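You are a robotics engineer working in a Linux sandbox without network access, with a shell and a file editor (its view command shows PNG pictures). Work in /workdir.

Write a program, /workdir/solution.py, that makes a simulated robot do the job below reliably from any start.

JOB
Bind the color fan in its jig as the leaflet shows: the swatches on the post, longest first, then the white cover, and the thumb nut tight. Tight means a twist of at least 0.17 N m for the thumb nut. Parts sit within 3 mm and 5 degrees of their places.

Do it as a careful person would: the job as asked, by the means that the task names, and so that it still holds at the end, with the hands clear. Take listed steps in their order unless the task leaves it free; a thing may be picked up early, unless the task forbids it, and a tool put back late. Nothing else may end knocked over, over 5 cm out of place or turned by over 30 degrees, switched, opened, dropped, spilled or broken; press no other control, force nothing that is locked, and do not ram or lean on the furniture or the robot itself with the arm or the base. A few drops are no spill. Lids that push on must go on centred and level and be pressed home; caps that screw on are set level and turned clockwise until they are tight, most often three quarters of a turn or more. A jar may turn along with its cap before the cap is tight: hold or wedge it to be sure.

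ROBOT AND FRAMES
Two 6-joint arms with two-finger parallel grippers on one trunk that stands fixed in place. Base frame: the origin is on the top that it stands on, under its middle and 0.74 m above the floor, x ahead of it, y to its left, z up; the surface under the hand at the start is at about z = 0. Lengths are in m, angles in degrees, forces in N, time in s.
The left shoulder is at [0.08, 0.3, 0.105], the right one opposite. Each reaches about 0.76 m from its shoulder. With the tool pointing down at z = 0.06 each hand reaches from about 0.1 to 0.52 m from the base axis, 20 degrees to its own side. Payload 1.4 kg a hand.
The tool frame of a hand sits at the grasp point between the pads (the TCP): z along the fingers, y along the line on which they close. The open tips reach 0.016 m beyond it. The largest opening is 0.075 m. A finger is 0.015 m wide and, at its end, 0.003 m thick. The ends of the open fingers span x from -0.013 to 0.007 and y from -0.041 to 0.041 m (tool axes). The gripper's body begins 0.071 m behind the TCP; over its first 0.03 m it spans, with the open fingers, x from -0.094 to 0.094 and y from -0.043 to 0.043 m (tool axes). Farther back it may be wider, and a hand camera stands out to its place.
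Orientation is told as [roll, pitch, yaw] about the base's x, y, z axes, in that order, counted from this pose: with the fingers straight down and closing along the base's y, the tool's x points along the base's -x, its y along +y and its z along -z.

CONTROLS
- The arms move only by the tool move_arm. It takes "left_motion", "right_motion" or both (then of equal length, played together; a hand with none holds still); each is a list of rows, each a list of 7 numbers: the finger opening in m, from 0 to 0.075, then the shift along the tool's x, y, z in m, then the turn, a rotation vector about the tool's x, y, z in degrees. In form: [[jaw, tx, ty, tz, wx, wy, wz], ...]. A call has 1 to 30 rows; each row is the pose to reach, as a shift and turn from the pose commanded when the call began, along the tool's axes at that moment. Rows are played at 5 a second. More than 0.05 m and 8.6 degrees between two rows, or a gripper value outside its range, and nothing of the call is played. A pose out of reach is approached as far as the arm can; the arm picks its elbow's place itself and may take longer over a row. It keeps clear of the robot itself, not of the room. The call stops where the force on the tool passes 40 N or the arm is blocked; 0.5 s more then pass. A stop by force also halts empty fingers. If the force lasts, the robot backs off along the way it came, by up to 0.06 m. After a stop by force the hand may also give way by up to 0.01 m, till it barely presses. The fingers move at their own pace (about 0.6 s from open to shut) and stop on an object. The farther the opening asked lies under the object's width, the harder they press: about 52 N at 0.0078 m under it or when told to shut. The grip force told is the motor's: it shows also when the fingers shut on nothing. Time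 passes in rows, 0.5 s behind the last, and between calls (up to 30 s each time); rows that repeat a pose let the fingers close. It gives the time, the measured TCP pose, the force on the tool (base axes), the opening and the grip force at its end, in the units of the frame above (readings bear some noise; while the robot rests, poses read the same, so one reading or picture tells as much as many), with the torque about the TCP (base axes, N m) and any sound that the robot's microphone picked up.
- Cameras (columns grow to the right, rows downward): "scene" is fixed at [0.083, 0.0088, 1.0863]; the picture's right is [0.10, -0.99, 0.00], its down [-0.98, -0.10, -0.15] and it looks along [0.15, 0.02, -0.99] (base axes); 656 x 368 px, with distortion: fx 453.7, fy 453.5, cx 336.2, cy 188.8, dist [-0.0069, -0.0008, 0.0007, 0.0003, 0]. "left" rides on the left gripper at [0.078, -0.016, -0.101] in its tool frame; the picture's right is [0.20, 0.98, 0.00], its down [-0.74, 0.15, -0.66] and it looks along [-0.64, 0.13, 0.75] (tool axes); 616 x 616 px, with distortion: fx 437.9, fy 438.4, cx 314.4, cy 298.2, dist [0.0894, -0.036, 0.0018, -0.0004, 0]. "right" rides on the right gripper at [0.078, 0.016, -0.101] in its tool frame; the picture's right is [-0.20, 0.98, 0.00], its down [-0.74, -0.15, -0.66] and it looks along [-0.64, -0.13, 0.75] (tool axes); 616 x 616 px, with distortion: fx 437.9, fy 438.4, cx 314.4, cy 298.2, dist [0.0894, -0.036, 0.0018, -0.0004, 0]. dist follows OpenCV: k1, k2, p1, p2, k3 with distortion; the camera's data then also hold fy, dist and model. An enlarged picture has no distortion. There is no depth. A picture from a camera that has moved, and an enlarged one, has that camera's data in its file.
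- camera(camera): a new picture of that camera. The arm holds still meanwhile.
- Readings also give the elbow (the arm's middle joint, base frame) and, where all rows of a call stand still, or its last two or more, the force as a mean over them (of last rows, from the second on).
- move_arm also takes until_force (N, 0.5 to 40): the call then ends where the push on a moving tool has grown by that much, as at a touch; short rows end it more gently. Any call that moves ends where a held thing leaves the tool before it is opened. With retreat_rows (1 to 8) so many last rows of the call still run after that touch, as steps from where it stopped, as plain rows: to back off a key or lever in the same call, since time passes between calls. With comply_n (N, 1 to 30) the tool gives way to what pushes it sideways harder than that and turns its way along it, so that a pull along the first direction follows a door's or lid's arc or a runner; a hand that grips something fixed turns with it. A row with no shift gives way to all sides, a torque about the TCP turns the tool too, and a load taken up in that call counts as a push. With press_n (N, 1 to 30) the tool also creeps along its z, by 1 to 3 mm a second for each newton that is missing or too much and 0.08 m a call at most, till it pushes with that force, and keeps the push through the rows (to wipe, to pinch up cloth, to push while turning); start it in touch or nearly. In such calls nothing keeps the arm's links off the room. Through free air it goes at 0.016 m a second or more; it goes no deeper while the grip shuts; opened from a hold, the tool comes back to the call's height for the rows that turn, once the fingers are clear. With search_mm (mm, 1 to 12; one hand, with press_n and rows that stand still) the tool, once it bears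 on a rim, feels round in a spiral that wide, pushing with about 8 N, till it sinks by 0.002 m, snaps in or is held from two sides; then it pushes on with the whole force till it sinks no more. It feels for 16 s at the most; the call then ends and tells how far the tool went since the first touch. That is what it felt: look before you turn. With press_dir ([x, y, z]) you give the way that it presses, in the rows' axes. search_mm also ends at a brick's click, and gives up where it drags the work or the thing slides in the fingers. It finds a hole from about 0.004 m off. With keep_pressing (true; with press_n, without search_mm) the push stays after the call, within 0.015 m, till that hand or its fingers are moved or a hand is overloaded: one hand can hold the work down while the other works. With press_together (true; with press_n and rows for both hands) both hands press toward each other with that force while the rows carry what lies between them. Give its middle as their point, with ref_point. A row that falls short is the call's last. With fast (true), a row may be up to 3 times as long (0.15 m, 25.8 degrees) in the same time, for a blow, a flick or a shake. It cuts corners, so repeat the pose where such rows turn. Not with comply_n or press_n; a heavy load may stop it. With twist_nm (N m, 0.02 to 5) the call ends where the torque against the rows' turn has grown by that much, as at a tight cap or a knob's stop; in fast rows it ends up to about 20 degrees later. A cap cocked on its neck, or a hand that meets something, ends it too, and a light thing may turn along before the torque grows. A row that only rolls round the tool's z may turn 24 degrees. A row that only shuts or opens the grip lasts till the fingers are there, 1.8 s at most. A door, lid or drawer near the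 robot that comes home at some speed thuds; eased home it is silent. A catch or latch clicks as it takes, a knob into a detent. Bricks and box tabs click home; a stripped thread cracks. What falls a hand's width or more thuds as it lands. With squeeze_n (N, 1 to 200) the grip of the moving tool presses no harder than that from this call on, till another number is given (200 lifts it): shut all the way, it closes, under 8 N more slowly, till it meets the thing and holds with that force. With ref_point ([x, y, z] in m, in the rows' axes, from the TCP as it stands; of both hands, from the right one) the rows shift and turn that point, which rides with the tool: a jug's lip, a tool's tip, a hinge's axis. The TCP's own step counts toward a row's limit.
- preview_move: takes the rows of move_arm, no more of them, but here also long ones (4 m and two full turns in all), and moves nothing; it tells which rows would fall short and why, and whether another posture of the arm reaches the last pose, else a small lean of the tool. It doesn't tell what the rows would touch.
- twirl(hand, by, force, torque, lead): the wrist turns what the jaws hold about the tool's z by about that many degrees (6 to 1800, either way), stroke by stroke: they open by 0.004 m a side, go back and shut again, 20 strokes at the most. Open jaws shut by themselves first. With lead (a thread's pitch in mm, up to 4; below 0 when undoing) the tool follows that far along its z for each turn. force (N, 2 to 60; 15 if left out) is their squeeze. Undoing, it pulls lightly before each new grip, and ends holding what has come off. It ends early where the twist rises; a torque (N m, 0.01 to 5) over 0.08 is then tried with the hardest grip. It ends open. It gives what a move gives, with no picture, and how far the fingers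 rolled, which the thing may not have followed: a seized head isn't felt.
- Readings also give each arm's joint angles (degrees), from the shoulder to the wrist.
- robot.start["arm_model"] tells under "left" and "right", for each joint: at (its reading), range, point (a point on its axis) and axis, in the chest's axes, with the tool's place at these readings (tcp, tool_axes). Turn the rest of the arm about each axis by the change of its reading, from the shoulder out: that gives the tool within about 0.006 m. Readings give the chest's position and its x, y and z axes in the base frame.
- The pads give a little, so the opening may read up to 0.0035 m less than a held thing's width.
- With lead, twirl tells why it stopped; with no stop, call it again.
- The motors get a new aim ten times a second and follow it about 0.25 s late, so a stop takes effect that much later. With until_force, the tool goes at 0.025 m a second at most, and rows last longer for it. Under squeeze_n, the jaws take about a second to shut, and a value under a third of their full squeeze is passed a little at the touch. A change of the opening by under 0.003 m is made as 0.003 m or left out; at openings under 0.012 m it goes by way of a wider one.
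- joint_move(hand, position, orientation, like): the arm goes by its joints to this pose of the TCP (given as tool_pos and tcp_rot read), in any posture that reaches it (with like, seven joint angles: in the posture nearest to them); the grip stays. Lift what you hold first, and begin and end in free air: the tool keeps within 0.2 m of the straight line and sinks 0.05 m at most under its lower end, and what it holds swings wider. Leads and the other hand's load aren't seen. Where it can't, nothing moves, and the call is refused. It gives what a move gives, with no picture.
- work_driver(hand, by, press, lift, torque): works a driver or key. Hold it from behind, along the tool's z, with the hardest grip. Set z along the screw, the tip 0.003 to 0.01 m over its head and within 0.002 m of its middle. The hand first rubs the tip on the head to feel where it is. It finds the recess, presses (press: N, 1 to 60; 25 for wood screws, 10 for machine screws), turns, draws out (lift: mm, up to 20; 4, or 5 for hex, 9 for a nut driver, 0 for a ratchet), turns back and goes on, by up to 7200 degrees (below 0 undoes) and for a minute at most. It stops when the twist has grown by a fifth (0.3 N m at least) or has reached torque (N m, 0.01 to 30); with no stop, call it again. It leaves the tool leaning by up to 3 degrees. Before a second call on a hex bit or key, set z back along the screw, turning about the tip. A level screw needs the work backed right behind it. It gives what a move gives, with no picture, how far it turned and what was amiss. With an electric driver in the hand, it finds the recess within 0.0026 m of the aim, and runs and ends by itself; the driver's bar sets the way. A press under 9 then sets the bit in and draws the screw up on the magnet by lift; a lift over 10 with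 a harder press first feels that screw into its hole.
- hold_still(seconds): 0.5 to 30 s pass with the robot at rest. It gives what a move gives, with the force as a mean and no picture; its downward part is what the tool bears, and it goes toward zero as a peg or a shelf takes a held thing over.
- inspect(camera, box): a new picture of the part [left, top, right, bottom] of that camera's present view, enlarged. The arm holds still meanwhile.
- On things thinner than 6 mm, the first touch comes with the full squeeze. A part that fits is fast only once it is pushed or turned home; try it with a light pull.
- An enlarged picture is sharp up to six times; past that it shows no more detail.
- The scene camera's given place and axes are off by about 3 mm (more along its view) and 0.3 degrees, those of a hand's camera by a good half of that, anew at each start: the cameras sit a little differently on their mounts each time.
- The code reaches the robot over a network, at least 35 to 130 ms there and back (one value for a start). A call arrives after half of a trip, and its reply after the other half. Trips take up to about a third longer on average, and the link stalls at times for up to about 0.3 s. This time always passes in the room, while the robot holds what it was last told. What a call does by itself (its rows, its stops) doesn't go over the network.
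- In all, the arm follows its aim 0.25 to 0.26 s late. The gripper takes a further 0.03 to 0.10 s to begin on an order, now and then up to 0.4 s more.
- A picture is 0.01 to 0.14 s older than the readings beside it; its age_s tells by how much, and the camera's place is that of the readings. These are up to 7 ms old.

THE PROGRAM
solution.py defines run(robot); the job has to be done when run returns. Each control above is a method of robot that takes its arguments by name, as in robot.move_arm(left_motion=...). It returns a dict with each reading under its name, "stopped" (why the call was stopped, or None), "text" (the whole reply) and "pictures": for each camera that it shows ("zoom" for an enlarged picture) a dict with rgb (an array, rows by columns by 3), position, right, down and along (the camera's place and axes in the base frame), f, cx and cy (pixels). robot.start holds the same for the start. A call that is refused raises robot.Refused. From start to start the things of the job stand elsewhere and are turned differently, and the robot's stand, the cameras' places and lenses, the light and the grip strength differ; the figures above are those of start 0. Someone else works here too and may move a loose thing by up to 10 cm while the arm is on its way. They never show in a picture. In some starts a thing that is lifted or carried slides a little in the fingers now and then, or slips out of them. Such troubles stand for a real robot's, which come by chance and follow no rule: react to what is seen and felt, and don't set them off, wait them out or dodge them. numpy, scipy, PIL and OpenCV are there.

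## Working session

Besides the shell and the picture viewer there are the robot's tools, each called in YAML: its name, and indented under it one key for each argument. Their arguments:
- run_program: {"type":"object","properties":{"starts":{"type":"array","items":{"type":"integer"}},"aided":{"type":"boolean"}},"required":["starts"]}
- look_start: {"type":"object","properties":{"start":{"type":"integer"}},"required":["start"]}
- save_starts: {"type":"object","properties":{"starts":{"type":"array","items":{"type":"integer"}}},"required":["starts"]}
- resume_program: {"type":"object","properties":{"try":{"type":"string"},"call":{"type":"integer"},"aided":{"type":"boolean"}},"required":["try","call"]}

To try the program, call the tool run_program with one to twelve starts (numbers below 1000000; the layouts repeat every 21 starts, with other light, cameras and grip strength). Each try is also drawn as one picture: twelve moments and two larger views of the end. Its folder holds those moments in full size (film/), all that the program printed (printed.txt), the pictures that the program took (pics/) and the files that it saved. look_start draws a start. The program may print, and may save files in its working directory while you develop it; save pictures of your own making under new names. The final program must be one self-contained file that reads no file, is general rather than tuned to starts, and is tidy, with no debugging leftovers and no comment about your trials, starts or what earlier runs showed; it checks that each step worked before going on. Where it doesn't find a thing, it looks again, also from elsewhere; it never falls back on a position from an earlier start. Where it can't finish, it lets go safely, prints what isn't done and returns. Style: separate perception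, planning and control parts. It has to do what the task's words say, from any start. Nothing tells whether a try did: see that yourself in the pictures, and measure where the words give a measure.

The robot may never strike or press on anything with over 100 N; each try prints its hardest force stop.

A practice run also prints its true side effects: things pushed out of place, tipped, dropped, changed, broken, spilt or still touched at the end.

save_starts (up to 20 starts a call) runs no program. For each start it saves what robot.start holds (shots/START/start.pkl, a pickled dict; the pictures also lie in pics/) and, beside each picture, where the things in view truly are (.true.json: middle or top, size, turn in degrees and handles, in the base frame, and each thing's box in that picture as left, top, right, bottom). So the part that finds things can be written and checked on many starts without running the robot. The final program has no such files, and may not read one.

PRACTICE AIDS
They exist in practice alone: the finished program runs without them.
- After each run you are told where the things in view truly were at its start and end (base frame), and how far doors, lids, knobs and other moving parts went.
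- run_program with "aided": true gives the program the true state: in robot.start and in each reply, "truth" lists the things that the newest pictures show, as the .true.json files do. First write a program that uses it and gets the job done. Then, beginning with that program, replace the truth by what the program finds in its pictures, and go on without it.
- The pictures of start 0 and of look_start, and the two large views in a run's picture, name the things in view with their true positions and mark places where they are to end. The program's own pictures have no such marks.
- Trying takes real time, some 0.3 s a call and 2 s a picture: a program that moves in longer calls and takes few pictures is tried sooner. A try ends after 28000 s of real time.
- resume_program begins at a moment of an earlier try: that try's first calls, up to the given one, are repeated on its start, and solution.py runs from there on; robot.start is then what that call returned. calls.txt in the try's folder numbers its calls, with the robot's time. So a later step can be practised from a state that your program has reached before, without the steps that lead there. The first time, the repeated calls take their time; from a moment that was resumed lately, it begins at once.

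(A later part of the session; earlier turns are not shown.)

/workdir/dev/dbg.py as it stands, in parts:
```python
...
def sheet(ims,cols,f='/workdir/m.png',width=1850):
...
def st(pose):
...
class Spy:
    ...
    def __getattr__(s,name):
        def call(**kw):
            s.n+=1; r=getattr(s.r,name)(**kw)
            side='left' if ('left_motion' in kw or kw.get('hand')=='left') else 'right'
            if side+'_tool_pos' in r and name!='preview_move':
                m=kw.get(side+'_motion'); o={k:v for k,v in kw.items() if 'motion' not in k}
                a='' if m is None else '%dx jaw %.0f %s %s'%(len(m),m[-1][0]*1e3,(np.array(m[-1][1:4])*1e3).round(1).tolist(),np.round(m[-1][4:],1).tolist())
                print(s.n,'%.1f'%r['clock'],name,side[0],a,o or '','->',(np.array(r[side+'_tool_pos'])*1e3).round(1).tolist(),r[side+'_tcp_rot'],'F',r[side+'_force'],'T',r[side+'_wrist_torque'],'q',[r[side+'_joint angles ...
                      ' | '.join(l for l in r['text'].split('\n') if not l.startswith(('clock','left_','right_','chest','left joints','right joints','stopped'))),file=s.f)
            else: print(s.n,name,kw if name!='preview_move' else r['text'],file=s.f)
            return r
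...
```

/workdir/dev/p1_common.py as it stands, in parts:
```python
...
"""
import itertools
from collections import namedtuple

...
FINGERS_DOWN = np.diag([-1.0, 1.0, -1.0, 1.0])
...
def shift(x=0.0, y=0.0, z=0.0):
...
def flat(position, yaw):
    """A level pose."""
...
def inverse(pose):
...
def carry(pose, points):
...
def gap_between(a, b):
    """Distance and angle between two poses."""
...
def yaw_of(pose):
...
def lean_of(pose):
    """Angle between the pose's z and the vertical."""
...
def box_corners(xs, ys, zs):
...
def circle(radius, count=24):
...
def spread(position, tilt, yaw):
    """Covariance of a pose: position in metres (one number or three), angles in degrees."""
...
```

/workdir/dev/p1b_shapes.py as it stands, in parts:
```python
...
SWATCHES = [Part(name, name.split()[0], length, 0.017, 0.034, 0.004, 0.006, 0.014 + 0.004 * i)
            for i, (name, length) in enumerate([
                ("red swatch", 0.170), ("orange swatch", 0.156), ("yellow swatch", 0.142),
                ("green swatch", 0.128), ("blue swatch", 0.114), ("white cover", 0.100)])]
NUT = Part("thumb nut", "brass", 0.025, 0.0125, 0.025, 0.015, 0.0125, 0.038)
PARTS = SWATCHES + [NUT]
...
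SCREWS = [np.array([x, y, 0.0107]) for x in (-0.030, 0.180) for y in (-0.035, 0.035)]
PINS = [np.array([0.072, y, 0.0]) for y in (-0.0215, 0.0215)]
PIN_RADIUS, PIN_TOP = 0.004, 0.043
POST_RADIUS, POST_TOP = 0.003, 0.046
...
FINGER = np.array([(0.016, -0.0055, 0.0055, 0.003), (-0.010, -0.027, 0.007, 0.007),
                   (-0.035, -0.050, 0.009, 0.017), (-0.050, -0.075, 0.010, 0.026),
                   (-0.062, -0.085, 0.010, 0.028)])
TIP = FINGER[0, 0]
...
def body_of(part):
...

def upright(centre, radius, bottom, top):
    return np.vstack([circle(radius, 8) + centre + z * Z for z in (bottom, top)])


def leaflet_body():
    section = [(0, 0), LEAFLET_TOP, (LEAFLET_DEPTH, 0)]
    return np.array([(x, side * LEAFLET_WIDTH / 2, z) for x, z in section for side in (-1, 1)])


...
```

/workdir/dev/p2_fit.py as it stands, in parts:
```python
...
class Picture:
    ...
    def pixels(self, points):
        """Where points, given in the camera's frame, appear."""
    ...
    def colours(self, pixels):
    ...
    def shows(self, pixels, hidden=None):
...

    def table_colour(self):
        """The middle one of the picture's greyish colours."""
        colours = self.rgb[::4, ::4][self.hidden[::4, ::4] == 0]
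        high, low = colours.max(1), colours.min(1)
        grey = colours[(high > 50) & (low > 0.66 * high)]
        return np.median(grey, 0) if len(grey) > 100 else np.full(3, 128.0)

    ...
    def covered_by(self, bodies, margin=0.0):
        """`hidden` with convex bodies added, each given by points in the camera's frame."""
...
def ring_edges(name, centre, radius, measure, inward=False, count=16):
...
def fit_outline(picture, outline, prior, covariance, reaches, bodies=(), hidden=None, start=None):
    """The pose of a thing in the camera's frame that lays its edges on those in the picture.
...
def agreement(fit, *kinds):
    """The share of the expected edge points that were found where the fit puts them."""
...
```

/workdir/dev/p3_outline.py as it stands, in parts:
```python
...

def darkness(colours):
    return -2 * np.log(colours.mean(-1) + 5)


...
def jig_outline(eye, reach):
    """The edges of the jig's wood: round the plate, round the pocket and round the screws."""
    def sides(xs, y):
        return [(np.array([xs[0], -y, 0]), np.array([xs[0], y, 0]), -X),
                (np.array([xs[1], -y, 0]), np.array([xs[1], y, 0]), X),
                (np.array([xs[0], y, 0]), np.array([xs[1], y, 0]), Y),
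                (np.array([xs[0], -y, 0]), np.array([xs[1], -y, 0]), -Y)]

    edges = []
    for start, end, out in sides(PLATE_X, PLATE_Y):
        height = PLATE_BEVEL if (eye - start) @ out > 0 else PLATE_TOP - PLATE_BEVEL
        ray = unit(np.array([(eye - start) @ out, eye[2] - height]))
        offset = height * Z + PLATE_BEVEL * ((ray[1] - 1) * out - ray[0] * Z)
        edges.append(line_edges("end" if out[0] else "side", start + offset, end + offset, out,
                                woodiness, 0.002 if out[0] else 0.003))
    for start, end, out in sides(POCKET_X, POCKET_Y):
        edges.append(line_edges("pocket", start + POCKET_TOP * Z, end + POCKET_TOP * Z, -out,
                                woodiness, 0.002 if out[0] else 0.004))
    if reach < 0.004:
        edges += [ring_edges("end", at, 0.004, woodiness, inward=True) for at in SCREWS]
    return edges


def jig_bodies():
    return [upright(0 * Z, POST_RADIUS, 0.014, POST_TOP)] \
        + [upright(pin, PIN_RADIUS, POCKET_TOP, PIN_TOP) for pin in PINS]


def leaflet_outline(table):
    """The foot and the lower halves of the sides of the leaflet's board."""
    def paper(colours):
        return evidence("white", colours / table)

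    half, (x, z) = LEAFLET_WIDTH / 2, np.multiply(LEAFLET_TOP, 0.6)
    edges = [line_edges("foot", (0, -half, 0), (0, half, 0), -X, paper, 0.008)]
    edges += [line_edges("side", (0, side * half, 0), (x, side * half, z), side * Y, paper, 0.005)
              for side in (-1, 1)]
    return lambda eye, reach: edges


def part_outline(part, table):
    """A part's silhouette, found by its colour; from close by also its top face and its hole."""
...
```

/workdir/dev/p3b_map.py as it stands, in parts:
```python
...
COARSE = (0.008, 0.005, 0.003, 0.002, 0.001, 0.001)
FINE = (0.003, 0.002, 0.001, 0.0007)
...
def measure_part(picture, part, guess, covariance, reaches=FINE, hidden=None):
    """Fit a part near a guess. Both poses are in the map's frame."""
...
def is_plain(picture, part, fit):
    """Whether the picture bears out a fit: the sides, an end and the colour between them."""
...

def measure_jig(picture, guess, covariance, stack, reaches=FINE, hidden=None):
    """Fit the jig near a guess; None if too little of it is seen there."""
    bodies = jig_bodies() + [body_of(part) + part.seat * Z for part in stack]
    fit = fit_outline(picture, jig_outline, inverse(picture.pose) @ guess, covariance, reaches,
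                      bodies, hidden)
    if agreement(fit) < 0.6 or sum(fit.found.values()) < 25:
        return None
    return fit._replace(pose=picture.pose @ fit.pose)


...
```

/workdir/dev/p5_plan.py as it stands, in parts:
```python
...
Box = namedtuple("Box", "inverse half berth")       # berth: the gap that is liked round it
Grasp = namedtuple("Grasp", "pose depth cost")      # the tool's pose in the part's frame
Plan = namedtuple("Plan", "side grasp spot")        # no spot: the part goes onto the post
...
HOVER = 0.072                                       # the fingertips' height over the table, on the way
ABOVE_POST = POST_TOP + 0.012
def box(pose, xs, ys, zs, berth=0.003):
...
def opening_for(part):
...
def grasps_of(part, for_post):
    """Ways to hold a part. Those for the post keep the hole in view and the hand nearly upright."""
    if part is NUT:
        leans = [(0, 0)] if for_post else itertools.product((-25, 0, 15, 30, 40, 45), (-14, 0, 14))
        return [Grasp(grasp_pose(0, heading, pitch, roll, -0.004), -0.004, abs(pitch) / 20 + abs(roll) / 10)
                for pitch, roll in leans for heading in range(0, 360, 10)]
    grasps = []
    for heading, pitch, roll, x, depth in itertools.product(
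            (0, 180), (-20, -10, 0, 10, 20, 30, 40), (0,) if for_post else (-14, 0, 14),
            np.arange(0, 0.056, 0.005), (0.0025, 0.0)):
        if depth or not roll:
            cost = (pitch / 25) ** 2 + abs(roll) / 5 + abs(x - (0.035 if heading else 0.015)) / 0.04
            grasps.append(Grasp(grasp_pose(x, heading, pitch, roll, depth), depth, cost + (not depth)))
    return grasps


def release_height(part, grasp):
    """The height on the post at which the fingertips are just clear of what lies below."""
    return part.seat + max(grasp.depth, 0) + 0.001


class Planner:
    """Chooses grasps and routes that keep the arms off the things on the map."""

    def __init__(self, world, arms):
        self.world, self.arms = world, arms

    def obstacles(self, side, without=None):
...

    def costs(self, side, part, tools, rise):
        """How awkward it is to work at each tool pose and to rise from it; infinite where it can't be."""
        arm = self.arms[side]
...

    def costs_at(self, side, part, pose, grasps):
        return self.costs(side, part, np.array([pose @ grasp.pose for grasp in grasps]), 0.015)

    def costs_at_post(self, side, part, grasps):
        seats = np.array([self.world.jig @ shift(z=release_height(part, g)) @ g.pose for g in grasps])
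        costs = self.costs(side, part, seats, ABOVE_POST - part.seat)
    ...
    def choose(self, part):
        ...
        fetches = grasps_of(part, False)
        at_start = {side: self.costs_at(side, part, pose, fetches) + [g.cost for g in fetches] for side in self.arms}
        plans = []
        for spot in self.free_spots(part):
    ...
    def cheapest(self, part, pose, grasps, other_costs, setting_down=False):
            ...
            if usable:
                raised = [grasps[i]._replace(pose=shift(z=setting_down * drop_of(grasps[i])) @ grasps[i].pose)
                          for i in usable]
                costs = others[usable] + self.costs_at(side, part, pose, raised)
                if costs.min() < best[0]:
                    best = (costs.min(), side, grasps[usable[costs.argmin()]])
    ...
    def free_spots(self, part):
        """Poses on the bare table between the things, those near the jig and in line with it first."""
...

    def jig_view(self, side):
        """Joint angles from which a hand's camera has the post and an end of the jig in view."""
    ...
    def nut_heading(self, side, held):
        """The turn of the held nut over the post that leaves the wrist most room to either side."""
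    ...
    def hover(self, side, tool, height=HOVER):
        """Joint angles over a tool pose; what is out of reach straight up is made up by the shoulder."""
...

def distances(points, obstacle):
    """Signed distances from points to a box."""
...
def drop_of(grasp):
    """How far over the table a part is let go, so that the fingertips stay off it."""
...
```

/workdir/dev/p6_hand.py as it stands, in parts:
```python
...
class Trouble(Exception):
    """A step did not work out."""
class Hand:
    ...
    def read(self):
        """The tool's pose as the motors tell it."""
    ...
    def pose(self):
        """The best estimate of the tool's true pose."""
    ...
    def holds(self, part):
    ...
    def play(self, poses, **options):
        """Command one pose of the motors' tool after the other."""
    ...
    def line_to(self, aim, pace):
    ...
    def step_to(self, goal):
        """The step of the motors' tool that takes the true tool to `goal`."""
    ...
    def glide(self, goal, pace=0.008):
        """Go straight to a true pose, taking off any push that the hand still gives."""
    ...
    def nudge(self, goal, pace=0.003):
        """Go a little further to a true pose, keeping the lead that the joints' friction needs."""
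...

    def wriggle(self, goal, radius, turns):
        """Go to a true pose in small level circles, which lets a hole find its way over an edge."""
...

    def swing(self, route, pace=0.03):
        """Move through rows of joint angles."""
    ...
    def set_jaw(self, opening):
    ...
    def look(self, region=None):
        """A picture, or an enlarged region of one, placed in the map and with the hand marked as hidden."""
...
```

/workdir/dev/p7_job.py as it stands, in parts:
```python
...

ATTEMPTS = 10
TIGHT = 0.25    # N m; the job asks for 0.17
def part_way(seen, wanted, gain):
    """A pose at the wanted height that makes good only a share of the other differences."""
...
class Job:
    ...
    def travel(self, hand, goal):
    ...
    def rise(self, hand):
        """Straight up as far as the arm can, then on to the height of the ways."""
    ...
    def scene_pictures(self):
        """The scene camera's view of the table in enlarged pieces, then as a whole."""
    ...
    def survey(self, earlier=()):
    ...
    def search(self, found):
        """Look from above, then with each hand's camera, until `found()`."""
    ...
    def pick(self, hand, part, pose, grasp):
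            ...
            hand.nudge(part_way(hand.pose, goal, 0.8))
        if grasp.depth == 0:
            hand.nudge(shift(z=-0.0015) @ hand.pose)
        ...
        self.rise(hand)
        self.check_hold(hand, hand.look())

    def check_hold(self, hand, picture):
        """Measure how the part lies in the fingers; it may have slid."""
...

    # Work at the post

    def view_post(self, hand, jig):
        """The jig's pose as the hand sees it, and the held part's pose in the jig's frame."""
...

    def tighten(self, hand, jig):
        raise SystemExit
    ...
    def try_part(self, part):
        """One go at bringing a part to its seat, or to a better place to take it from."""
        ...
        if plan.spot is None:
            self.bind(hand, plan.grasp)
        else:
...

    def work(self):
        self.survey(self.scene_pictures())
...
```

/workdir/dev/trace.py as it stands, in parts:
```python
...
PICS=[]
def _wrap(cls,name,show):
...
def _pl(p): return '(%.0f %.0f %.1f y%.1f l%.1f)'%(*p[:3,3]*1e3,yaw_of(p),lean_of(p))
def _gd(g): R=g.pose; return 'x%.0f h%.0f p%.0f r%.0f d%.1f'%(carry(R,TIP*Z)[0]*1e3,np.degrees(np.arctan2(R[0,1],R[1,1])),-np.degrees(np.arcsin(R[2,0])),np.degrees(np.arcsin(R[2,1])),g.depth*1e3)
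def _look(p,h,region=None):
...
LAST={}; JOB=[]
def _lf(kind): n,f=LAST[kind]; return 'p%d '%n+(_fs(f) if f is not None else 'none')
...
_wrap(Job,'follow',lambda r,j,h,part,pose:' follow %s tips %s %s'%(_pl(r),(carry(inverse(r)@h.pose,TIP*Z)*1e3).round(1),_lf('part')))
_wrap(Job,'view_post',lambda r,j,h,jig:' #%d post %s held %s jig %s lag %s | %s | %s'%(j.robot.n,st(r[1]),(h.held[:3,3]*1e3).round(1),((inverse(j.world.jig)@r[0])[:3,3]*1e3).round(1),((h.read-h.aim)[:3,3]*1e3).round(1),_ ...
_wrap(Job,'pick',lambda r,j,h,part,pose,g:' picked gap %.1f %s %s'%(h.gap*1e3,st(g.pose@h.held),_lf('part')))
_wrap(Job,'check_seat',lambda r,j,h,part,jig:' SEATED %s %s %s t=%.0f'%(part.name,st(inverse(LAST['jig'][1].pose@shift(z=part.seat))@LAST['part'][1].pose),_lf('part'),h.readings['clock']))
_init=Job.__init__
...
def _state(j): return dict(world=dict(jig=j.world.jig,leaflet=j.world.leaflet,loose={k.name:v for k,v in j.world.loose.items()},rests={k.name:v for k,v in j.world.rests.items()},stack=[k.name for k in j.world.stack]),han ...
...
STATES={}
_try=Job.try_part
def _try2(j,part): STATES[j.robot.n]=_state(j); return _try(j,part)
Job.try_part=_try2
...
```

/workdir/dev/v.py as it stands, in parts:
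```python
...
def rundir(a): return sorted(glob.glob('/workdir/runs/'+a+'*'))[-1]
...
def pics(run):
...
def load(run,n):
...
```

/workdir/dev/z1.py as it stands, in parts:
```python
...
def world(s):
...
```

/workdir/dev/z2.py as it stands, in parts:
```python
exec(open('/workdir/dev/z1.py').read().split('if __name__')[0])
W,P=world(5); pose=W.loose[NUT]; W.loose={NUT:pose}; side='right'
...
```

View /workdir/m.png

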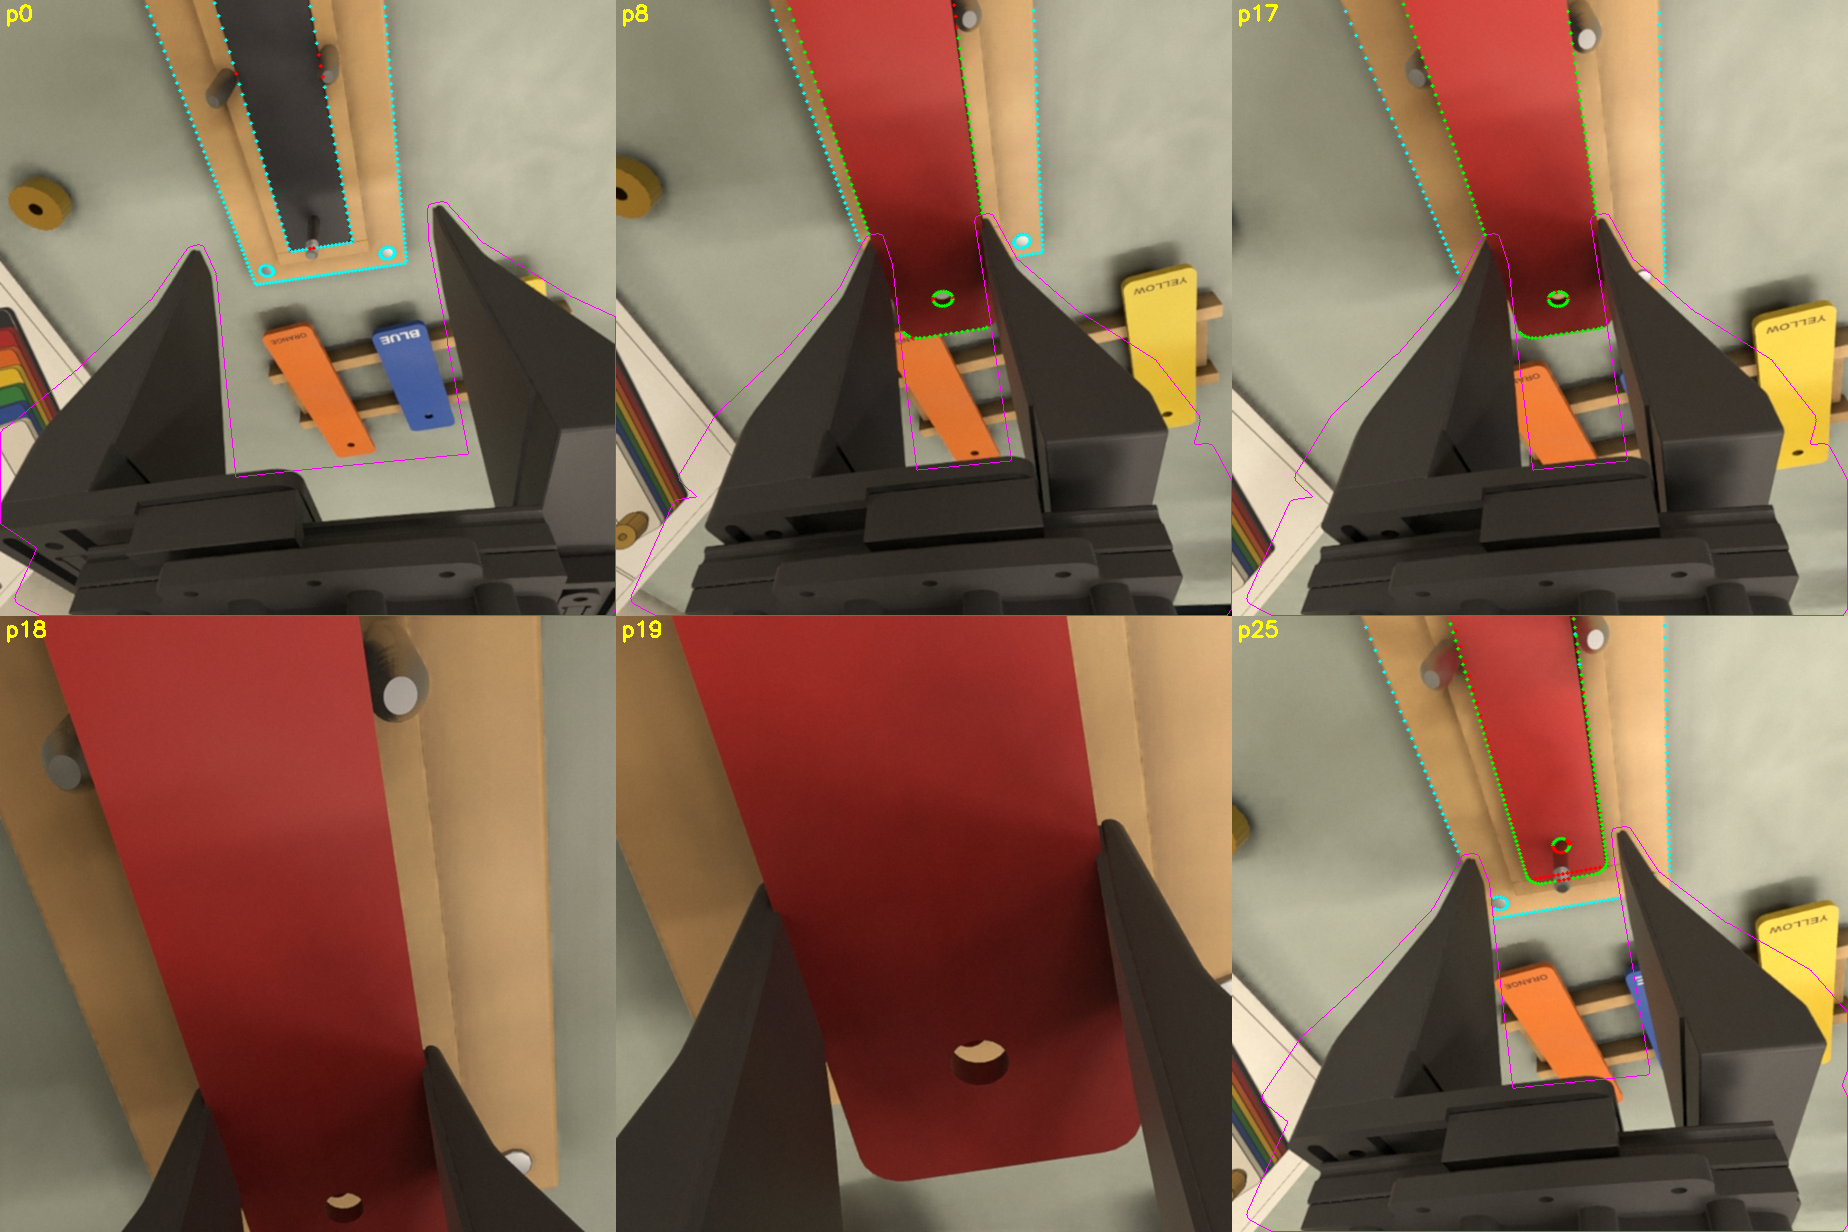

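```bash
cd /workdir; cat > dev/z3.py <<'E'
exec(open('/workdir/dev/v.py').read().split('if __name__')[0])
run=rundir('014'); ims=[]
for n,m in((0,0),(18,17),(25,25)):
    p,e=load(run,n); J=dict(pics(run)[m]['fits'])['jig']
    def o(eye,reach): return jig_outline(eye,reach)+[ring_edges('pin',pin+0.043*Z,0.0021,contrast) for pin in PINS]
    if n==18:
        f=fit_outline(p,o,inverse(p.pose)@J,spread(0.002,1,1),(0.001,0.001,0.0005),hidden=p.covered_by([carry(inverse(p.pose)@dict(pics(run)[m]['fits'])['red swatch'],body_of(SWATCHES[0]))])); print(st(inverse(J)@p.pose@f.pose),f.found,f.expected); J=p.pose@f.pose
    for pin in PINS:
        c=p.pixels(carry(inverse(p.pose)@J,pin+0.038*Z)); w=50 if n==18 else 25; k=300/w
        M=np.array([[k,0,300-k*c[0]],[0,k,300-k*c[1]]]); im=cv2.warpAffine(p.rgb[...,::-1].astype(np.uint8),M,(600,600),flags=cv2.INTER_CUBIC)
        for r,z,col in((0.0021,0.043,(0,255,0)),(0.004,0.039,(255,255,0))):
            for u in p.pixels(carry(inverse(p.pose)@J,pin+z*Z+circle(r,24))): cv2.circle(im,tuple((M@[*u,1]).round().astype(int)),1,col,-1)
        ims.append(im)
sheet(ims,3)
g=None
for n in(8,9,10,11,12,13,14,15,16,17,18,19,20,21,22):
    p,e=load(run,n); t=load(run,17)[0].table_colour(); held=pics(run)[17]['held']
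    for nohole in(0,1):
        o=part_outline(SWATCHES[0],t); oo=(lambda a,b:[x for x in o(a,b) if x.name!='hole']) if nohole else o
        f=fit_outline(p,oo,inverse(e['mount'])@held,spread(0.002,2,1.5),(0.002,0.001,0.0005,0.0004))
        print(n,e['region'],st(inverse(held)@e['mount']@f.pose),(np.sqrt(np.diag(f.covariance))*1e3)[:3].round(2),'%.2f'%agreement(f),end=' ')
    print()
E
python dev/z3.py
```

```text
[  0.22  -0.03  -0.10 | -0.21 -0.22  0.03] {np.str_('pin'): 31, np.str_('side'): 60} {np.str_('pin'): 32, np.str_('side'): 60}
8 None [  1.13  -0.35   1.28 |  0.37 -0.43 -0.17] [0.42 0.13 0.41] 0.93 8 None [  0.78  -0.38   1.01 |  0.67 -0.60 -0.12] [0.91 0.17 0.73] 0.95 
9 None [  0.91  -0.25   1.05 |  0.18 -0.64 -0.25] [0.42 0.13 0.42] 0.94 9 None [  0.28  -0.22   0.57 |  0.42 -1.03 -0.27] [0.94 0.19 0.75] 0.96 
10 None [  0.87  -0.21   0.99 |  0.22 -0.55 -0.23] [0.42 0.12 0.42] 0.94 10 None [  0.10  -0.15   0.39 |  0.43 -1.08 -0.28] [0.95 0.18 0.75] 0.96 
11 None [ -0.00   0.00   0.00 |  0.01  0.01  0.00] [0.41 0.12 0.42] 0.98 11 None [ -0.45   0.09  -0.34 | -0.05 -0.38 -0.10] [0.9  0.17 0.74] 0.97 
12 [154, 0, 462, 308] [ -0.24  -0.04  -0.14 | -0.16 -0.27 -0.03] [0.42 0.12 0.51] 1.00 12 [154, 0, 462, 308] [ -0.00  -0.01  -0.30 | -0.08 -0.40 -0.05] [2.   0.14 0.64] 0.98 
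13 [205, 150, 410, 355] [  0.06  -0.11   0.27 | -0.24  0.20  0.05] [0.16 0.05 0.16] 1.00 13 [205, 150, 410, 355] [ -0.05  -0.09   0.19 | -0.21  0.08  0.01] [0.78 0.16 0.6 ] 1.00 
14 None [ -0.01  -0.00  -0.01 |  0.01  0.01  0.01] [0.41 0.12 0.42] 0.97 14 None [ -0.44   0.08  -0.33 | -0.06 -0.36 -0.09] [0.9  0.17 0.74] 0.97 
15 [154, 0, 462, 308] [ -0.25  -0.04  -0.15 | -0.13 -0.27 -0.03] [0.42 0.12 0.5 ] 1.00 15 [154, 0, 462, 308] [ -0.00  -0.01  -0.30 | -0.08 -0.40 -0.05] [2.   0.14 0.64] 1.00 
16 [205, 150, 410, 355] [  0.06  -0.10   0.27 | -0.21  0.20  0.03] [0.16 0.05 0.16] 0.99 16 [205, 150, 410, 355] [ -0.07  -0.08   0.17 | -0.16  0.06  0.00] [0.78 0.16 0.6 ] 1.00 
17 None [ -0.16   0.03  -0.13 |  0.11 -0.14 -0.02] [0.45 0.12 0.45] 0.96 17 None [ -0.44   0.08  -0.32 | -0.02 -0.38 -0.09] [0.9  0.17 0.74] 0.99 
18 [154, 0, 462, 308] [ -0.30  -0.03  -0.16 | -0.35 -0.37 -0.05] [0.45 0.13 0.53] 0.97 18 [154, 0, 462, 308] [ -0.00  -0.01  -0.28 | -0.07 -0.40 -0.05] [2.   0.14 0.64] 1.00 
19 [205, 150, 410, 355] [ -0.08  -0.10   0.17 | -0.11  0.09  0.03] [0.17 0.05 0.17] 0.99 19 [205, 150, 410, 355] [ -0.09  -0.08   0.16 | -0.16  0.05  0.01] [0.78 0.16 0.6 ] 1.00 
20 None [  1.20  -0.42   1.36 |  0.24 -0.59 -0.11] [0.46 0.15 0.43] 0.83 20 None [  0.98  -0.44   1.19 |  0.33 -0.73 -0.09] [0.95 0.19 0.76] 0.93 
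21 None [  1.25  -0.50   1.56 |  0.30 -0.86 -0.18] [0.5  0.14 0.45] 0.87 21 None [  1.32  -0.59   1.62 |  0.43 -0.75 -0.08] [0.93 0.18 0.75] 0.95 
22 None [  1.31  -0.55   1.68 |  0.35 -1.02 -0.21] [0.52 0.14 0.47] 0.88 22 None [  1.44  -0.66   1.78 |  0.48 -0.87 -0.10] [0.94 0.19 0.75] 0.97 
```

View /workdir/m.png

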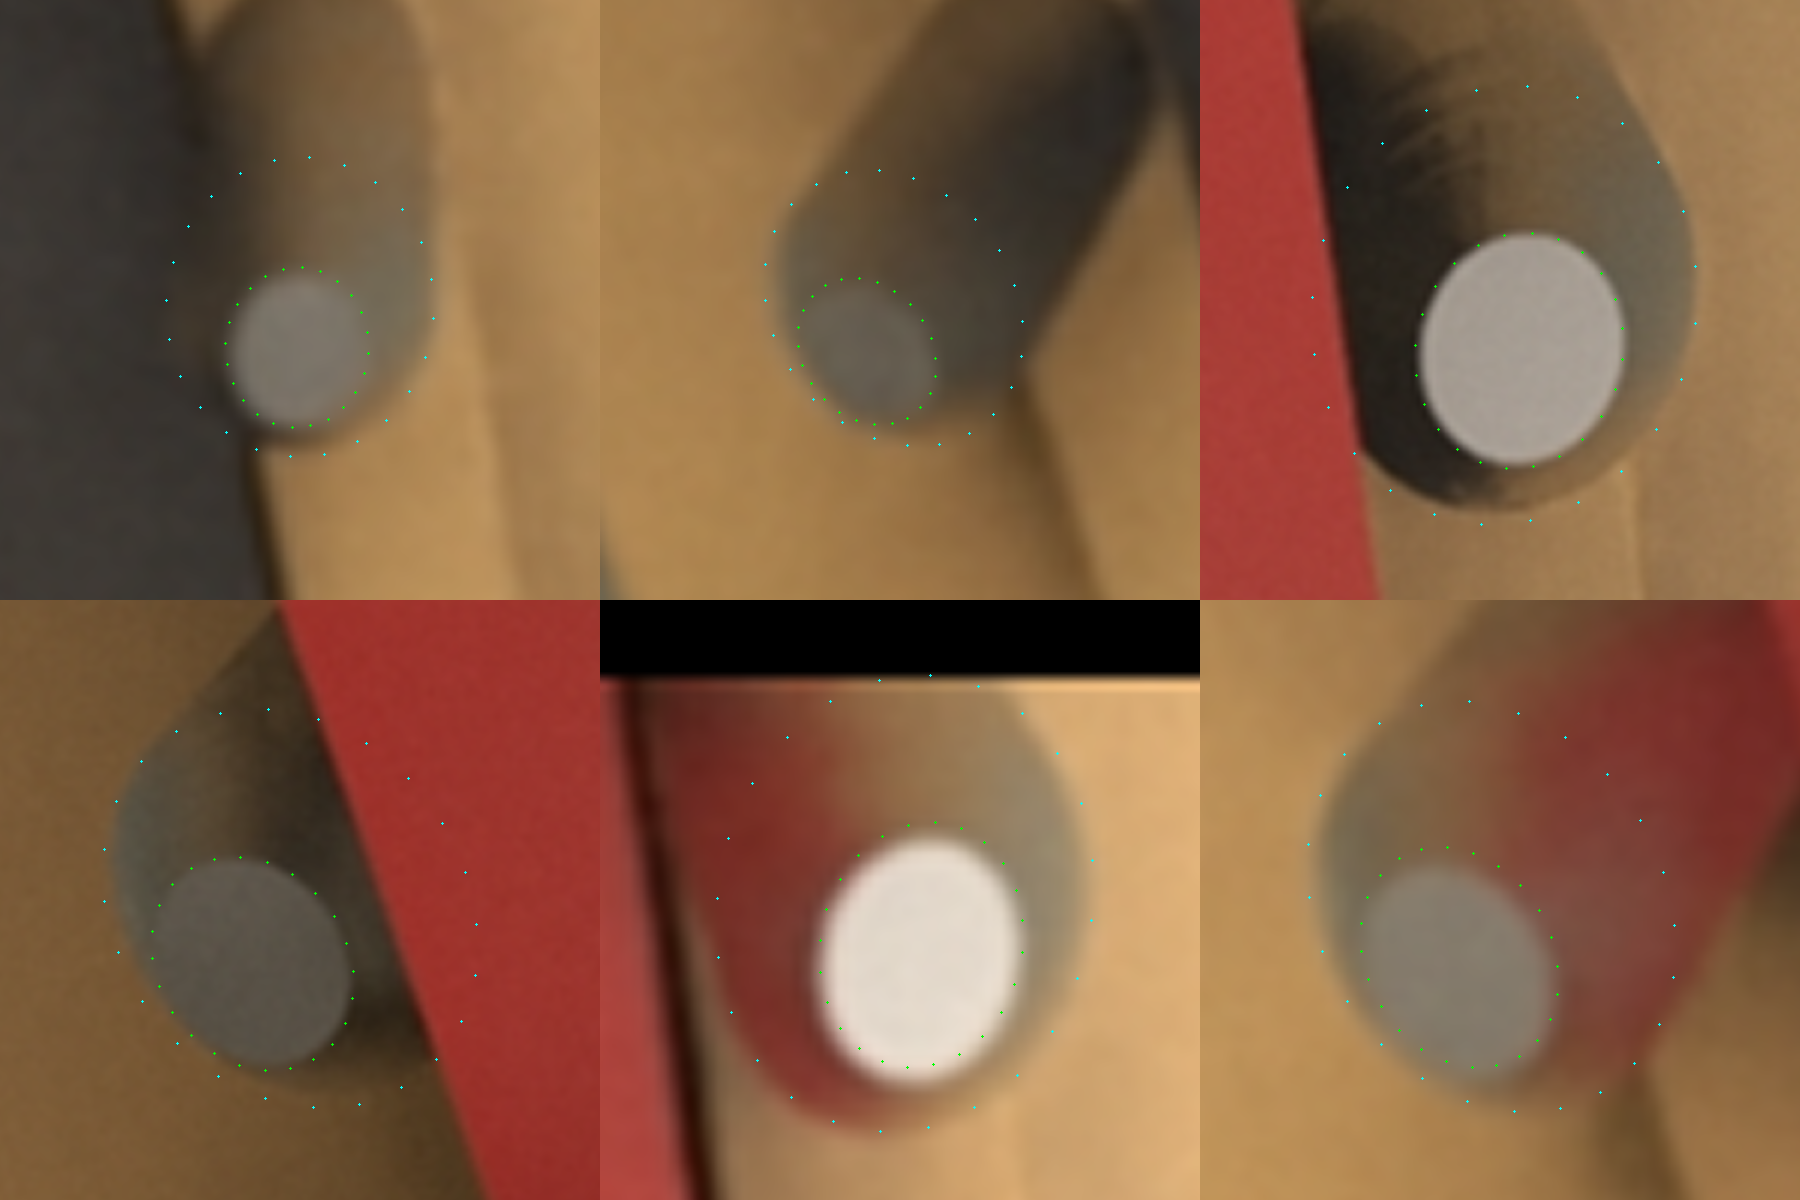

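```bash
cd /workdir; python - <<'E'
import re
def sub(f,a,b,n=1):
    s=open(f).read(); assert a in s,(f,a); open(f,'w').write(s.replace(a,b) if n==0 else s.replace(a,b,n))
def cut(f,a,b,new):
    s=open(f).read(); i=s.index(a); j=s.index(b,i) if b else len(s); open(f,'w').write(s[:i]+new+s[j:])
sub('dev/p1_common.py','import itertools\n','import functools\nimport itertools\n')
sub('dev/p2_fit.py','    def table_colour(self):','    @functools.cached_property\n    def table_colour(self):')
for f in('dev/p3b_map.py','dev/v.py'): sub(f,'table_colour()','table_colour',0)
f='dev/p3_outline.py'
cut(f,'def jig_bodies','def leaflet_outline','')
sub(f,'''for at in SCREWS]
''','''for at in SCREWS]
    if reach < 0.0015:
        edges += [ring_edges("pin", pin + PIN_TOP * Z, PIN_TOP_RADIUS, contrast) for pin in PINS]
    elif reach < 0.004:
        edges += [ring_edges("pin", pin + PIN_TOP * Z, PIN_TOP_RADIUS, greyness) for pin in PINS]
''')
sub(f,'def darkness(','''def greyness(colours):
    return 3 * colours.min(-1) / (colours.max(-1) + 5) + colours.min(-1) / 100


def darkness(''')
sub(f,'round the plate, round the pocket and round the screws."""','round the plate, the pocket and the screws; and the pins\' tops."""')
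sub('dev/p1b_shapes.py','PIN_RADIUS, PIN_TOP = 0.004, 0.043','PIN_RADIUS, PIN_TOP, PIN_TOP_RADIUS = 0.004, 0.043, 0.00205')
cut('dev/p1b_shapes.py','def upright','def leaflet_body','')
f='dev/p3b_map.py'
sub(f,'bodies = jig_bodies() + [body_of','bodies = [body_of')
sub(f,'''def measure_jig(''','''def has_moved(picture, part, before, after):
    """Whether two poses of a part look different in the picture."""
    old, new = (picture.pixels(carry(inverse(picture.pose) @ pose, body_of(part))) for pose in (before, after))
    return np.linalg.norm(new - old, axis=1)[picture.shows(new)].max(initial=0) > 2.0


def region_round(picture, point, size):
    """A square region of the picture round a point of the map."""
    limit = np.array(picture.rgb.shape[1::-1]) - size
    corner = np.clip(picture.pixels(carry(inverse(picture.pose), point)) - size / 2, 0, limit).astype(int)
    return [*corner.tolist(), *(corner + size).tolist()]


def measure_jig(''')
f='dev/p5_plan.py'
sub(f,'"pose depth cost")      #','"pose cost")            #')
sub(f,'roll, -0.004), -0.004, abs','roll, -0.004), abs')
sub(f,'roll, depth), depth, cost','roll, depth), cost')
cut(f,'def release_height','class Planner','''def depth_of(part, grasp):
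    """How far the fingertips reach under a part that is held in this pose."""
    tips = box_corners(FINGER[0, 1:3], (-part.width / 2, part.width / 2), (TIP,))
    return -carry(grasp, tips)[:, 2].min()


def letting_go(part, grasp):
    """The tool's pose over a part's place with the fingertips just clear of what lies below."""
    return shift(z=max(0.0, depth_of(part, grasp) + 0.0005)) @ grasp


def distances(points, obstacle):
    """Signed distances from points to a box."""
    beyond = np.abs(carry(obstacle.inverse, points)) - obstacle.half
    return np.linalg.norm(np.maximum(beyond, 0), axis=-1) + np.minimum(beyond.max(-1), 0)


''')
s=open(f).read(); i=s.rindex('def distances'); open(f,'w').write(s[:i])
sub(f,'self.world.jig @ shift(z=release_height(part, g)) @ g.pose for g in grasps]','self.world.jig @ shift(z=part.seat) @ letting_go(part, g.pose) for g in grasps]')
sub(f,'''                raised = [grasps[i]._replace(pose=shift(z=setting_down * drop_of(grasps[i])) @ grasps[i].pose)
                          for i in usable]
                costs = others[usable] + self.costs_at(side, part, pose, raised)
''','''                tools = [letting_go(part, grasps[i].pose) if setting_down else grasps[i].pose for i in usable]
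                costs = others[usable] + self.costs(side, part, pose @ np.array(tools))
''')
cut(f,'    def costs_at(','    def costs_at_post','')
sub(f,'def costs(self, side, part, tools, rise):','def costs(self, side, part, tools, rise=0.015):')
sub(f,'''        at_start = {side: self.costs_at(side, part, pose, fetches) + [g.cost for g in fetches] for side in self.arms}
''','''        tools = pose @ np.array([grasp.pose for grasp in fetches])
        at_start = {side: self.costs(side, part, tools) + [grasp.cost for grasp in fetches] for side in self.arms}
''')
sub(f,'''    def jig_view(''','''    def suits_post(self, side, part, held):
        """Whether a part can go onto the post as it now lies in the fingers."""
        grasp = inverse(held)
        if part is NUT:
            return lean_of(grasp @ FINGERS_DOWN) < 12
        return depth_of(part, grasp) < 0.009 and np.isfinite(self.costs_at_post(side, part, [Grasp(grasp, 0)])[0])

    def spot_for(self, side, part, held, near):
        """The free spot nearest to a pose on which a hand can set down what it holds; None if there is none."""
        spots = sorted(self.free_spots(part), key=lambda spot: gap_between(spot, near)[0])
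        costs = self.costs(side, part, np.array(spots) @ letting_go(part, inverse(held))) if spots else []
        return next((spot for spot, cost in zip(spots, costs) if cost < 2), None)

    def jig_view(''')
f='dev/p6_hand.py'
cut(f,'    def wriggle','    def swing','''    def wriggle(self, goal, radius):
        """Go to a true pose and stroke to and fro across it, so that a hole finds its way over an edge."""
        centre = self.read @ self.step_to(goal)
        stroke = radius * np.array([0.6, 1, 0.6, 0, -0.6, -1, -0.6, 0])
        offsets = [way * direction for direction in circle(1.0, 3) for way in stroke]
        self.play(self.line_to(centre, 0.01) + [shift(*offset) @ centre for offset in offsets])

    def sink(self, goal):
        """Go down to a true pose, wriggling under a light push where held up. Tells whether it got there."""
        for radius in (0.002, 0.003, 0.003, 0.004):
            short = (self.pose - goal)[2, 3]
            if short < 0.0025:
                return True
            self.wriggle(shift(z=max(short - 0.005, 0)) @ goal, radius)
            if short > 0.005 and (self.pose - goal)[2, 3] < short - 0.0025:
                self.glide(goal, 0.003)
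        return (self.pose - goal)[2, 3] < 0.0025

''')
f='dev/p7_job.py'
sub(f,'        if grasp.depth == 0:','        if abs(depth_of(part, grasp.pose)) < 0.001:')
cut(f,'        self.check_hold(hand, hand.look())\n\n    def check_hold','    # Work at the post','''        self.check_hold(hand, hand.look(), True)

    def check_hold(self, hand, picture, anew=False):
        """See whether the part has slid in the fingers; if so, measure in an enlargement how it lies."""
        part, before = hand.part, hand.pose @ hand.held
        fits = (measure_part(picture, part, before, doubt, reaches)
                for doubt, reaches in ((spread(0.002, 2, 1.5), FINE), (spread(0.008, 8, 4), COARSE)))
        fit = next((fit for fit in fits if is_plain(picture, part, fit)), None)
        if fit is None or not hand.holds(part):
            raise Trouble(f"the {part.name} is not seen in the fingers")
        if anew or has_moved(picture, part, before, fit.pose):
            middle = (carry(fit.pose, part.height * Z) + carry(hand.pose, TIP * Z)) / 2
            closer = hand.look(region_round(picture, middle, 210))
            doubt = fit.covariance + spread(0.001, 0.3, 0.3)
            fit = measure_part(closer, part, fit.pose, doubt, (0.0008, 0.0005, 0.0003))
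            hand.held = inverse(hand.pose) @ fit.pose

    def set_down(self, hand, spot):
        part = hand.part
        goal = spot @ letting_go(part, inverse(hand.held))
        self.travel(hand, self.planner.hover(hand.side, goal))
        hand.glide(shift(z=0.015) @ goal)
        hand.glide(shift(z=-0.003) @ goal, 0.003)
        hand.glide(hand.pose)
        self.world.loose[part] = spot
        hand.set_jaw(opening_for(part))
        self.rise(hand)

''')
cut(f,'    def view_post','    def tighten','''    def view_jig(self, hand, jig):
        """The jig's pose as a hand that holds a part over it sees it."""
        picture = hand.look()
        self.check_hold(hand, picture)
        hidden = picture.covered_by([carry(inverse(hand.mount) @ hand.held, body_of(hand.part))], 0.001)
        for doubt, reaches in ((spread(0.0015, 0.7, 0.7), FINE), (spread(0.005, 2, 2), COARSE)):
            fit = measure_jig(picture, jig, doubt, self.world.stack, reaches, hidden)
            if fit is not None:
                return fit.pose
        raise Trouble("the jig is not seen under the hand")

    def thread_on(self, hand):
        """Bring the held part's hole over the post's tip and onto it. Gives the jig's pose as seen there."""
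        part, jig = hand.part, self.world.jig
        tip = flat(POST_TOP * Z, self.planner.nut_heading(hand.side, hand.held) if part is NUT else 0)
        self.travel(hand, self.planner.hover(hand.side, jig @ tip @ inverse(hand.held)))
        for _ in range(3):
            for height, gain in ((0.011, 1.0), (0.006, 0.8), (0.003, 0.7), (-0.005, 0.6)):
                jig = self.view_jig(hand, jig)
                if not self.planner.suits_post(hand.side, part, hand.held):
                    raise Trouble(f"the {part.name} lies badly in the fingers")
                pose = part_way(hand.pose @ hand.held, jig @ tip @ shift(z=height), gain)
                hand.nudge(pose @ inverse(hand.held), 0.003 if height > 0 else 0.0015)
            if part is NUT or hand.sink(jig @ tip @ shift(z=-0.005) @ inverse(hand.held)):
                return jig
            hand.glide(shift(z=0.014) @ hand.pose)
        raise Trouble(f"the {part.name} does not go over the post")

    def is_seated(self, hand, part, jig):
        picture = hand.look()
        fit = measure_jig(picture, jig, spread(0.003, 1, 1), self.world.stack + [part], (0.005, *FINE))
        if fit is None:
            return False
        seat = fit.pose @ shift(z=part.seat)
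        fit = measure_part(picture, part, seat, spread((0.0004, 0.0004, 0.003), 1.5, 2), (0.004, *FINE))
        way, angle = gap_between(seat, fit.pose)
        return is_plain(picture, part, fit) and way < 0.0025 and angle < 3.5

    def bind(self, hand):
        part = hand.part
        jig = self.thread_on(hand)
        if part is NUT:
            self.tighten(hand, jig)
        else:
            goal = jig @ shift(z=part.seat) @ letting_go(part, inverse(hand.held))
            hand.glide(goal, 0.003)
            hand.sink(goal)
            hand.glide(hand.pose)
        self.world.loose[part] = hand.pose @ hand.held
        hand.set_jaw(part.width + 0.012)
        hand.glide(shift(z=ABOVE_POST - carry(hand.pose, TIP * Z)[2]) @ hand.pose)
        if not self.is_seated(hand, part, jig):
            raise Trouble(f"the {part.name} is not seen on its seat")
        self.world.stack.append(part)
        del self.world.loose[part]
        self.rise(hand)

''')
sub(f,'self.bind(hand, plan.grasp)','self.bind(hand)')
cut(f,'    def work(',None,'''    def recover(self):
        """After a trouble, end with both hands empty and up."""
        for hand in self.hands.values():
            part = hand.part
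            if part is not None:
                pose = hand.pose @ hand.held
                self.world.loose[part] = flat((*pose[:2, 3], 0), yaw_of(pose))
            if part is not None and hand.holds(part):
                self.rise(hand)
                spot = self.planner.spot_for(hand.side, part, hand.held, pose)
                self.set_down(hand, self.world.loose[part] if spot is None else spot)
            elif hand.jaw == 0:
                hand.set_jaw(opening_for(SWATCHES[0]))
            if carry(hand.pose, TIP * Z)[2] < HOVER - 0.01:
                self.rise(hand)

    def work(self):
        self.survey(self.scene_pictures())
        if self.world.jig is None and not self.search(lambda: self.world.jig is not None):
            raise Trouble("the jig is not found")
        for part in PARTS:
            for _ in range(ATTEMPTS):
                try:
                    self.try_part(part)
                except Trouble as trouble:
                    print(f"Trying again: {trouble}.")
                    self.recover()
                if part in self.world.stack:
                    break
            else:
                raise Trouble(f"the {part.name} could not be brought to its seat")


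def run(robot):
    Job(robot).work()
''')
sub(f,'ATTEMPTS = 10','ATTEMPTS = 4')
f='dev/trace.py'
sub(f,'g.depth*1e3','depth_of(SWATCHES[0],R)*1e3')
cut(f,"_wrap(Job,'view_post'","_wrap(Job,'pick'","""def _on(j,h,jig): return '%s lag %s'%(st(inverse(jig)@h.pose@h.held),((h.read-h.aim)[:3,3]*1e3).round(1))
def _vj(r,j,h,jig):
    LAST['J']=r; return ' #%d post %s held %s jig %s | %s | %s'%(j.robot.n,_on(j,h,r),(h.held[:3,3]*1e3).round(1),((inverse(j.world.jig)@r)[:3,3]*1e3).round(1),_lf('part'),_lf('jig'))
_wrap(Job,'view_jig',_vj)
_wrap(Hand,'wriggle',lambda r,h,g,rad:' #%d wriggled %s'%(h.robot.n,_on(0,h,LAST['J'])))
_wrap(Hand,'sink',lambda r,h,g:' #%d sink %s %s'%(h.robot.n,r,_on(0,h,LAST['J'])))
""")
sub(f,"_wrap(Job,'check_seat',lambda r,j,h,part,jig:' SEATED %s %s %s t=%.0f'%(part.name,","_wrap(Job,'is_seated',lambda r,j,h,part,jig:' SEATED %s %s %s %s t=%.0f'%(r,part.name,")
sub(f,"inverse(LAST['jig'][1].pose@shift(z=part.seat))@LAST['part'][1].pose)","inverse(LAST['jig'][1].pose@shift(z=part.seat))@LAST['part'][1].pose) if LAST['jig'][1] else 'nojig'")
sub(f,"def _try2(j,part): STATES[j.robot.n]=_state(j); return _try(j,part)","def _try2(j,part): STATES[j.robot.n]=_state(j); pickle.dump(STATES,open('states.pkl','wb')); pickle.dump(PICS,open('pics.pkl','wb')); return _try(j,part)\n_tt=Job.tighten\ndef _tt2(j,h,jig): STATES[j.robot.n]=dict(_state(j),jig=jig,aim=h.aim,side=h.side); print('TIGHTEN at',j.robot.n,_on(j,h,jig)); return _tt(j,h,jig)\nJob.tighten=_tt2")
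sub('dev/dbg.py',"s.n+=1; r=getattr(s.r,name)(**kw)","s.n+=1; t0=__import__('time').time(); r=getattr(s.r,name)(**kw); print('%4.1f'%(__import__('time').time()-t0),end=' ',file=s.f)")
sub('dev/z1.py','g.depth*1e3','depth_of(SWATCHES[0],R)*1e3')
E
dev/b.sh dbg trace; python dev/z1.py 5; cat > dev/z3.py <<'E'
exec(open('/workdir/dev/v.py').read().split('if __name__')[0])
run=rundir('014'); rng=np.random.default_rng(0)
for n in(0,8,9,10,11,17,21,25):
    p,e=load(run,n); F=dict(e['fits']); J=F['jig']; hid=p.covered_by([carry(inverse(p.pose)@F['red swatch'],body_of(SWATCHES[0]))],0.001) if 'red swatch' in F else None
    for dx in(0,-0.003,0.003):
        f=measure_jig(p,J@shift(dx),spread(0.0015,0.7,0.7),[],FINE,hid); print(n,st(inverse(J)@f.pose),f.found.get('pin'),f.expected.get('pin'),end=' ')
    print()
E
python dev/z3.py
```

```text
built 1732
 5 | r x 15 h  0 p 10 | r x 15 h  0 p 10 | r x 40 h-180 p 10 | r x 0 h -9 p 40 r 11 d5.7 -> (0.35 -0.24 -45) r x 15 h  0 p -0 d-0.0 | r x 35 h-180 p -0 | r x 20 h  0 p -0 | r x 0 h 110 p 45 d-4.0 -> (0.29 -0.06 -170) r x 0 h-110 p -0 d-4.0 7s
0 [ -0.10   0.01  -0.10 |  0.04 -0.11 -0.02] 27 32 0 [ -0.13   0.02  -0.13 |  0.05 -0.10 -0.02] 27 32 0 [ -0.07   0.01  -0.06 |  0.03 -0.12 -0.02] 26 32 
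8 [  0.21  -0.00   0.10 | -0.31  0.07  0.02] 13 13 8 [  0.15  -0.00   0.07 | -0.27  0.11  0.04] 13 13 8 [  0.26  -0.00   0.13 | -0.34  0.03  0.01] 13 13 
9 [  0.28   0.01   0.12 | -0.35  0.07  0.01] 15 15 9 [  0.22   0.01   0.11 | -0.32  0.11  0.02] 15 15 9 [  0.33   0.02   0.13 | -0.38  0.03 -0.00] 15 15 
10 [  0.17   0.01   0.06 | -0.21  0.03  0.00] 16 16 10 [  0.11   0.01   0.06 | -0.18  0.08  0.02] 16 16 10 [  0.23   0.01   0.07 | -0.24 -0.02 -0.01] 16 16 
11 [  0.30   0.00   0.06 | -0.24  0.01  0.02] 20 22 11 [ -4.50  -0.01  -0.04 |  0.17  0.00 -0.00] 11 25 11 [  0.39  -0.00   0.02 | -0.26 -0.09  0.01] 20 22 
17 [  0.12   0.00   0.05 | -0.21 -0.00  0.01] 23 24 17 [  0.04   0.00   0.10 | -0.19  0.08  0.02] 23 24 17 [  2.25   0.02   0.06 | -0.25 -0.02 -0.01] 10 24 
21 [ -0.23   0.01   0.04 | -0.24 -0.06  0.01] 32 32 21 [ -0.30   0.01   0.08 | -0.23  0.01  0.01] 31 32 21 [  2.05   0.00  -0.01 | -0.02 -0.03 -0.00] 13 32 
25 [ -0.13  -0.01  -0.05 | -0.12 -0.15  0.02] 30 32 25 [ -0.14  -0.01  -0.07 | -0.12 -0.15  0.03] 30 32 25 [ -0.11  -0.01  -0.04 | -0.13 -0.16  0.02] 30 32 
```

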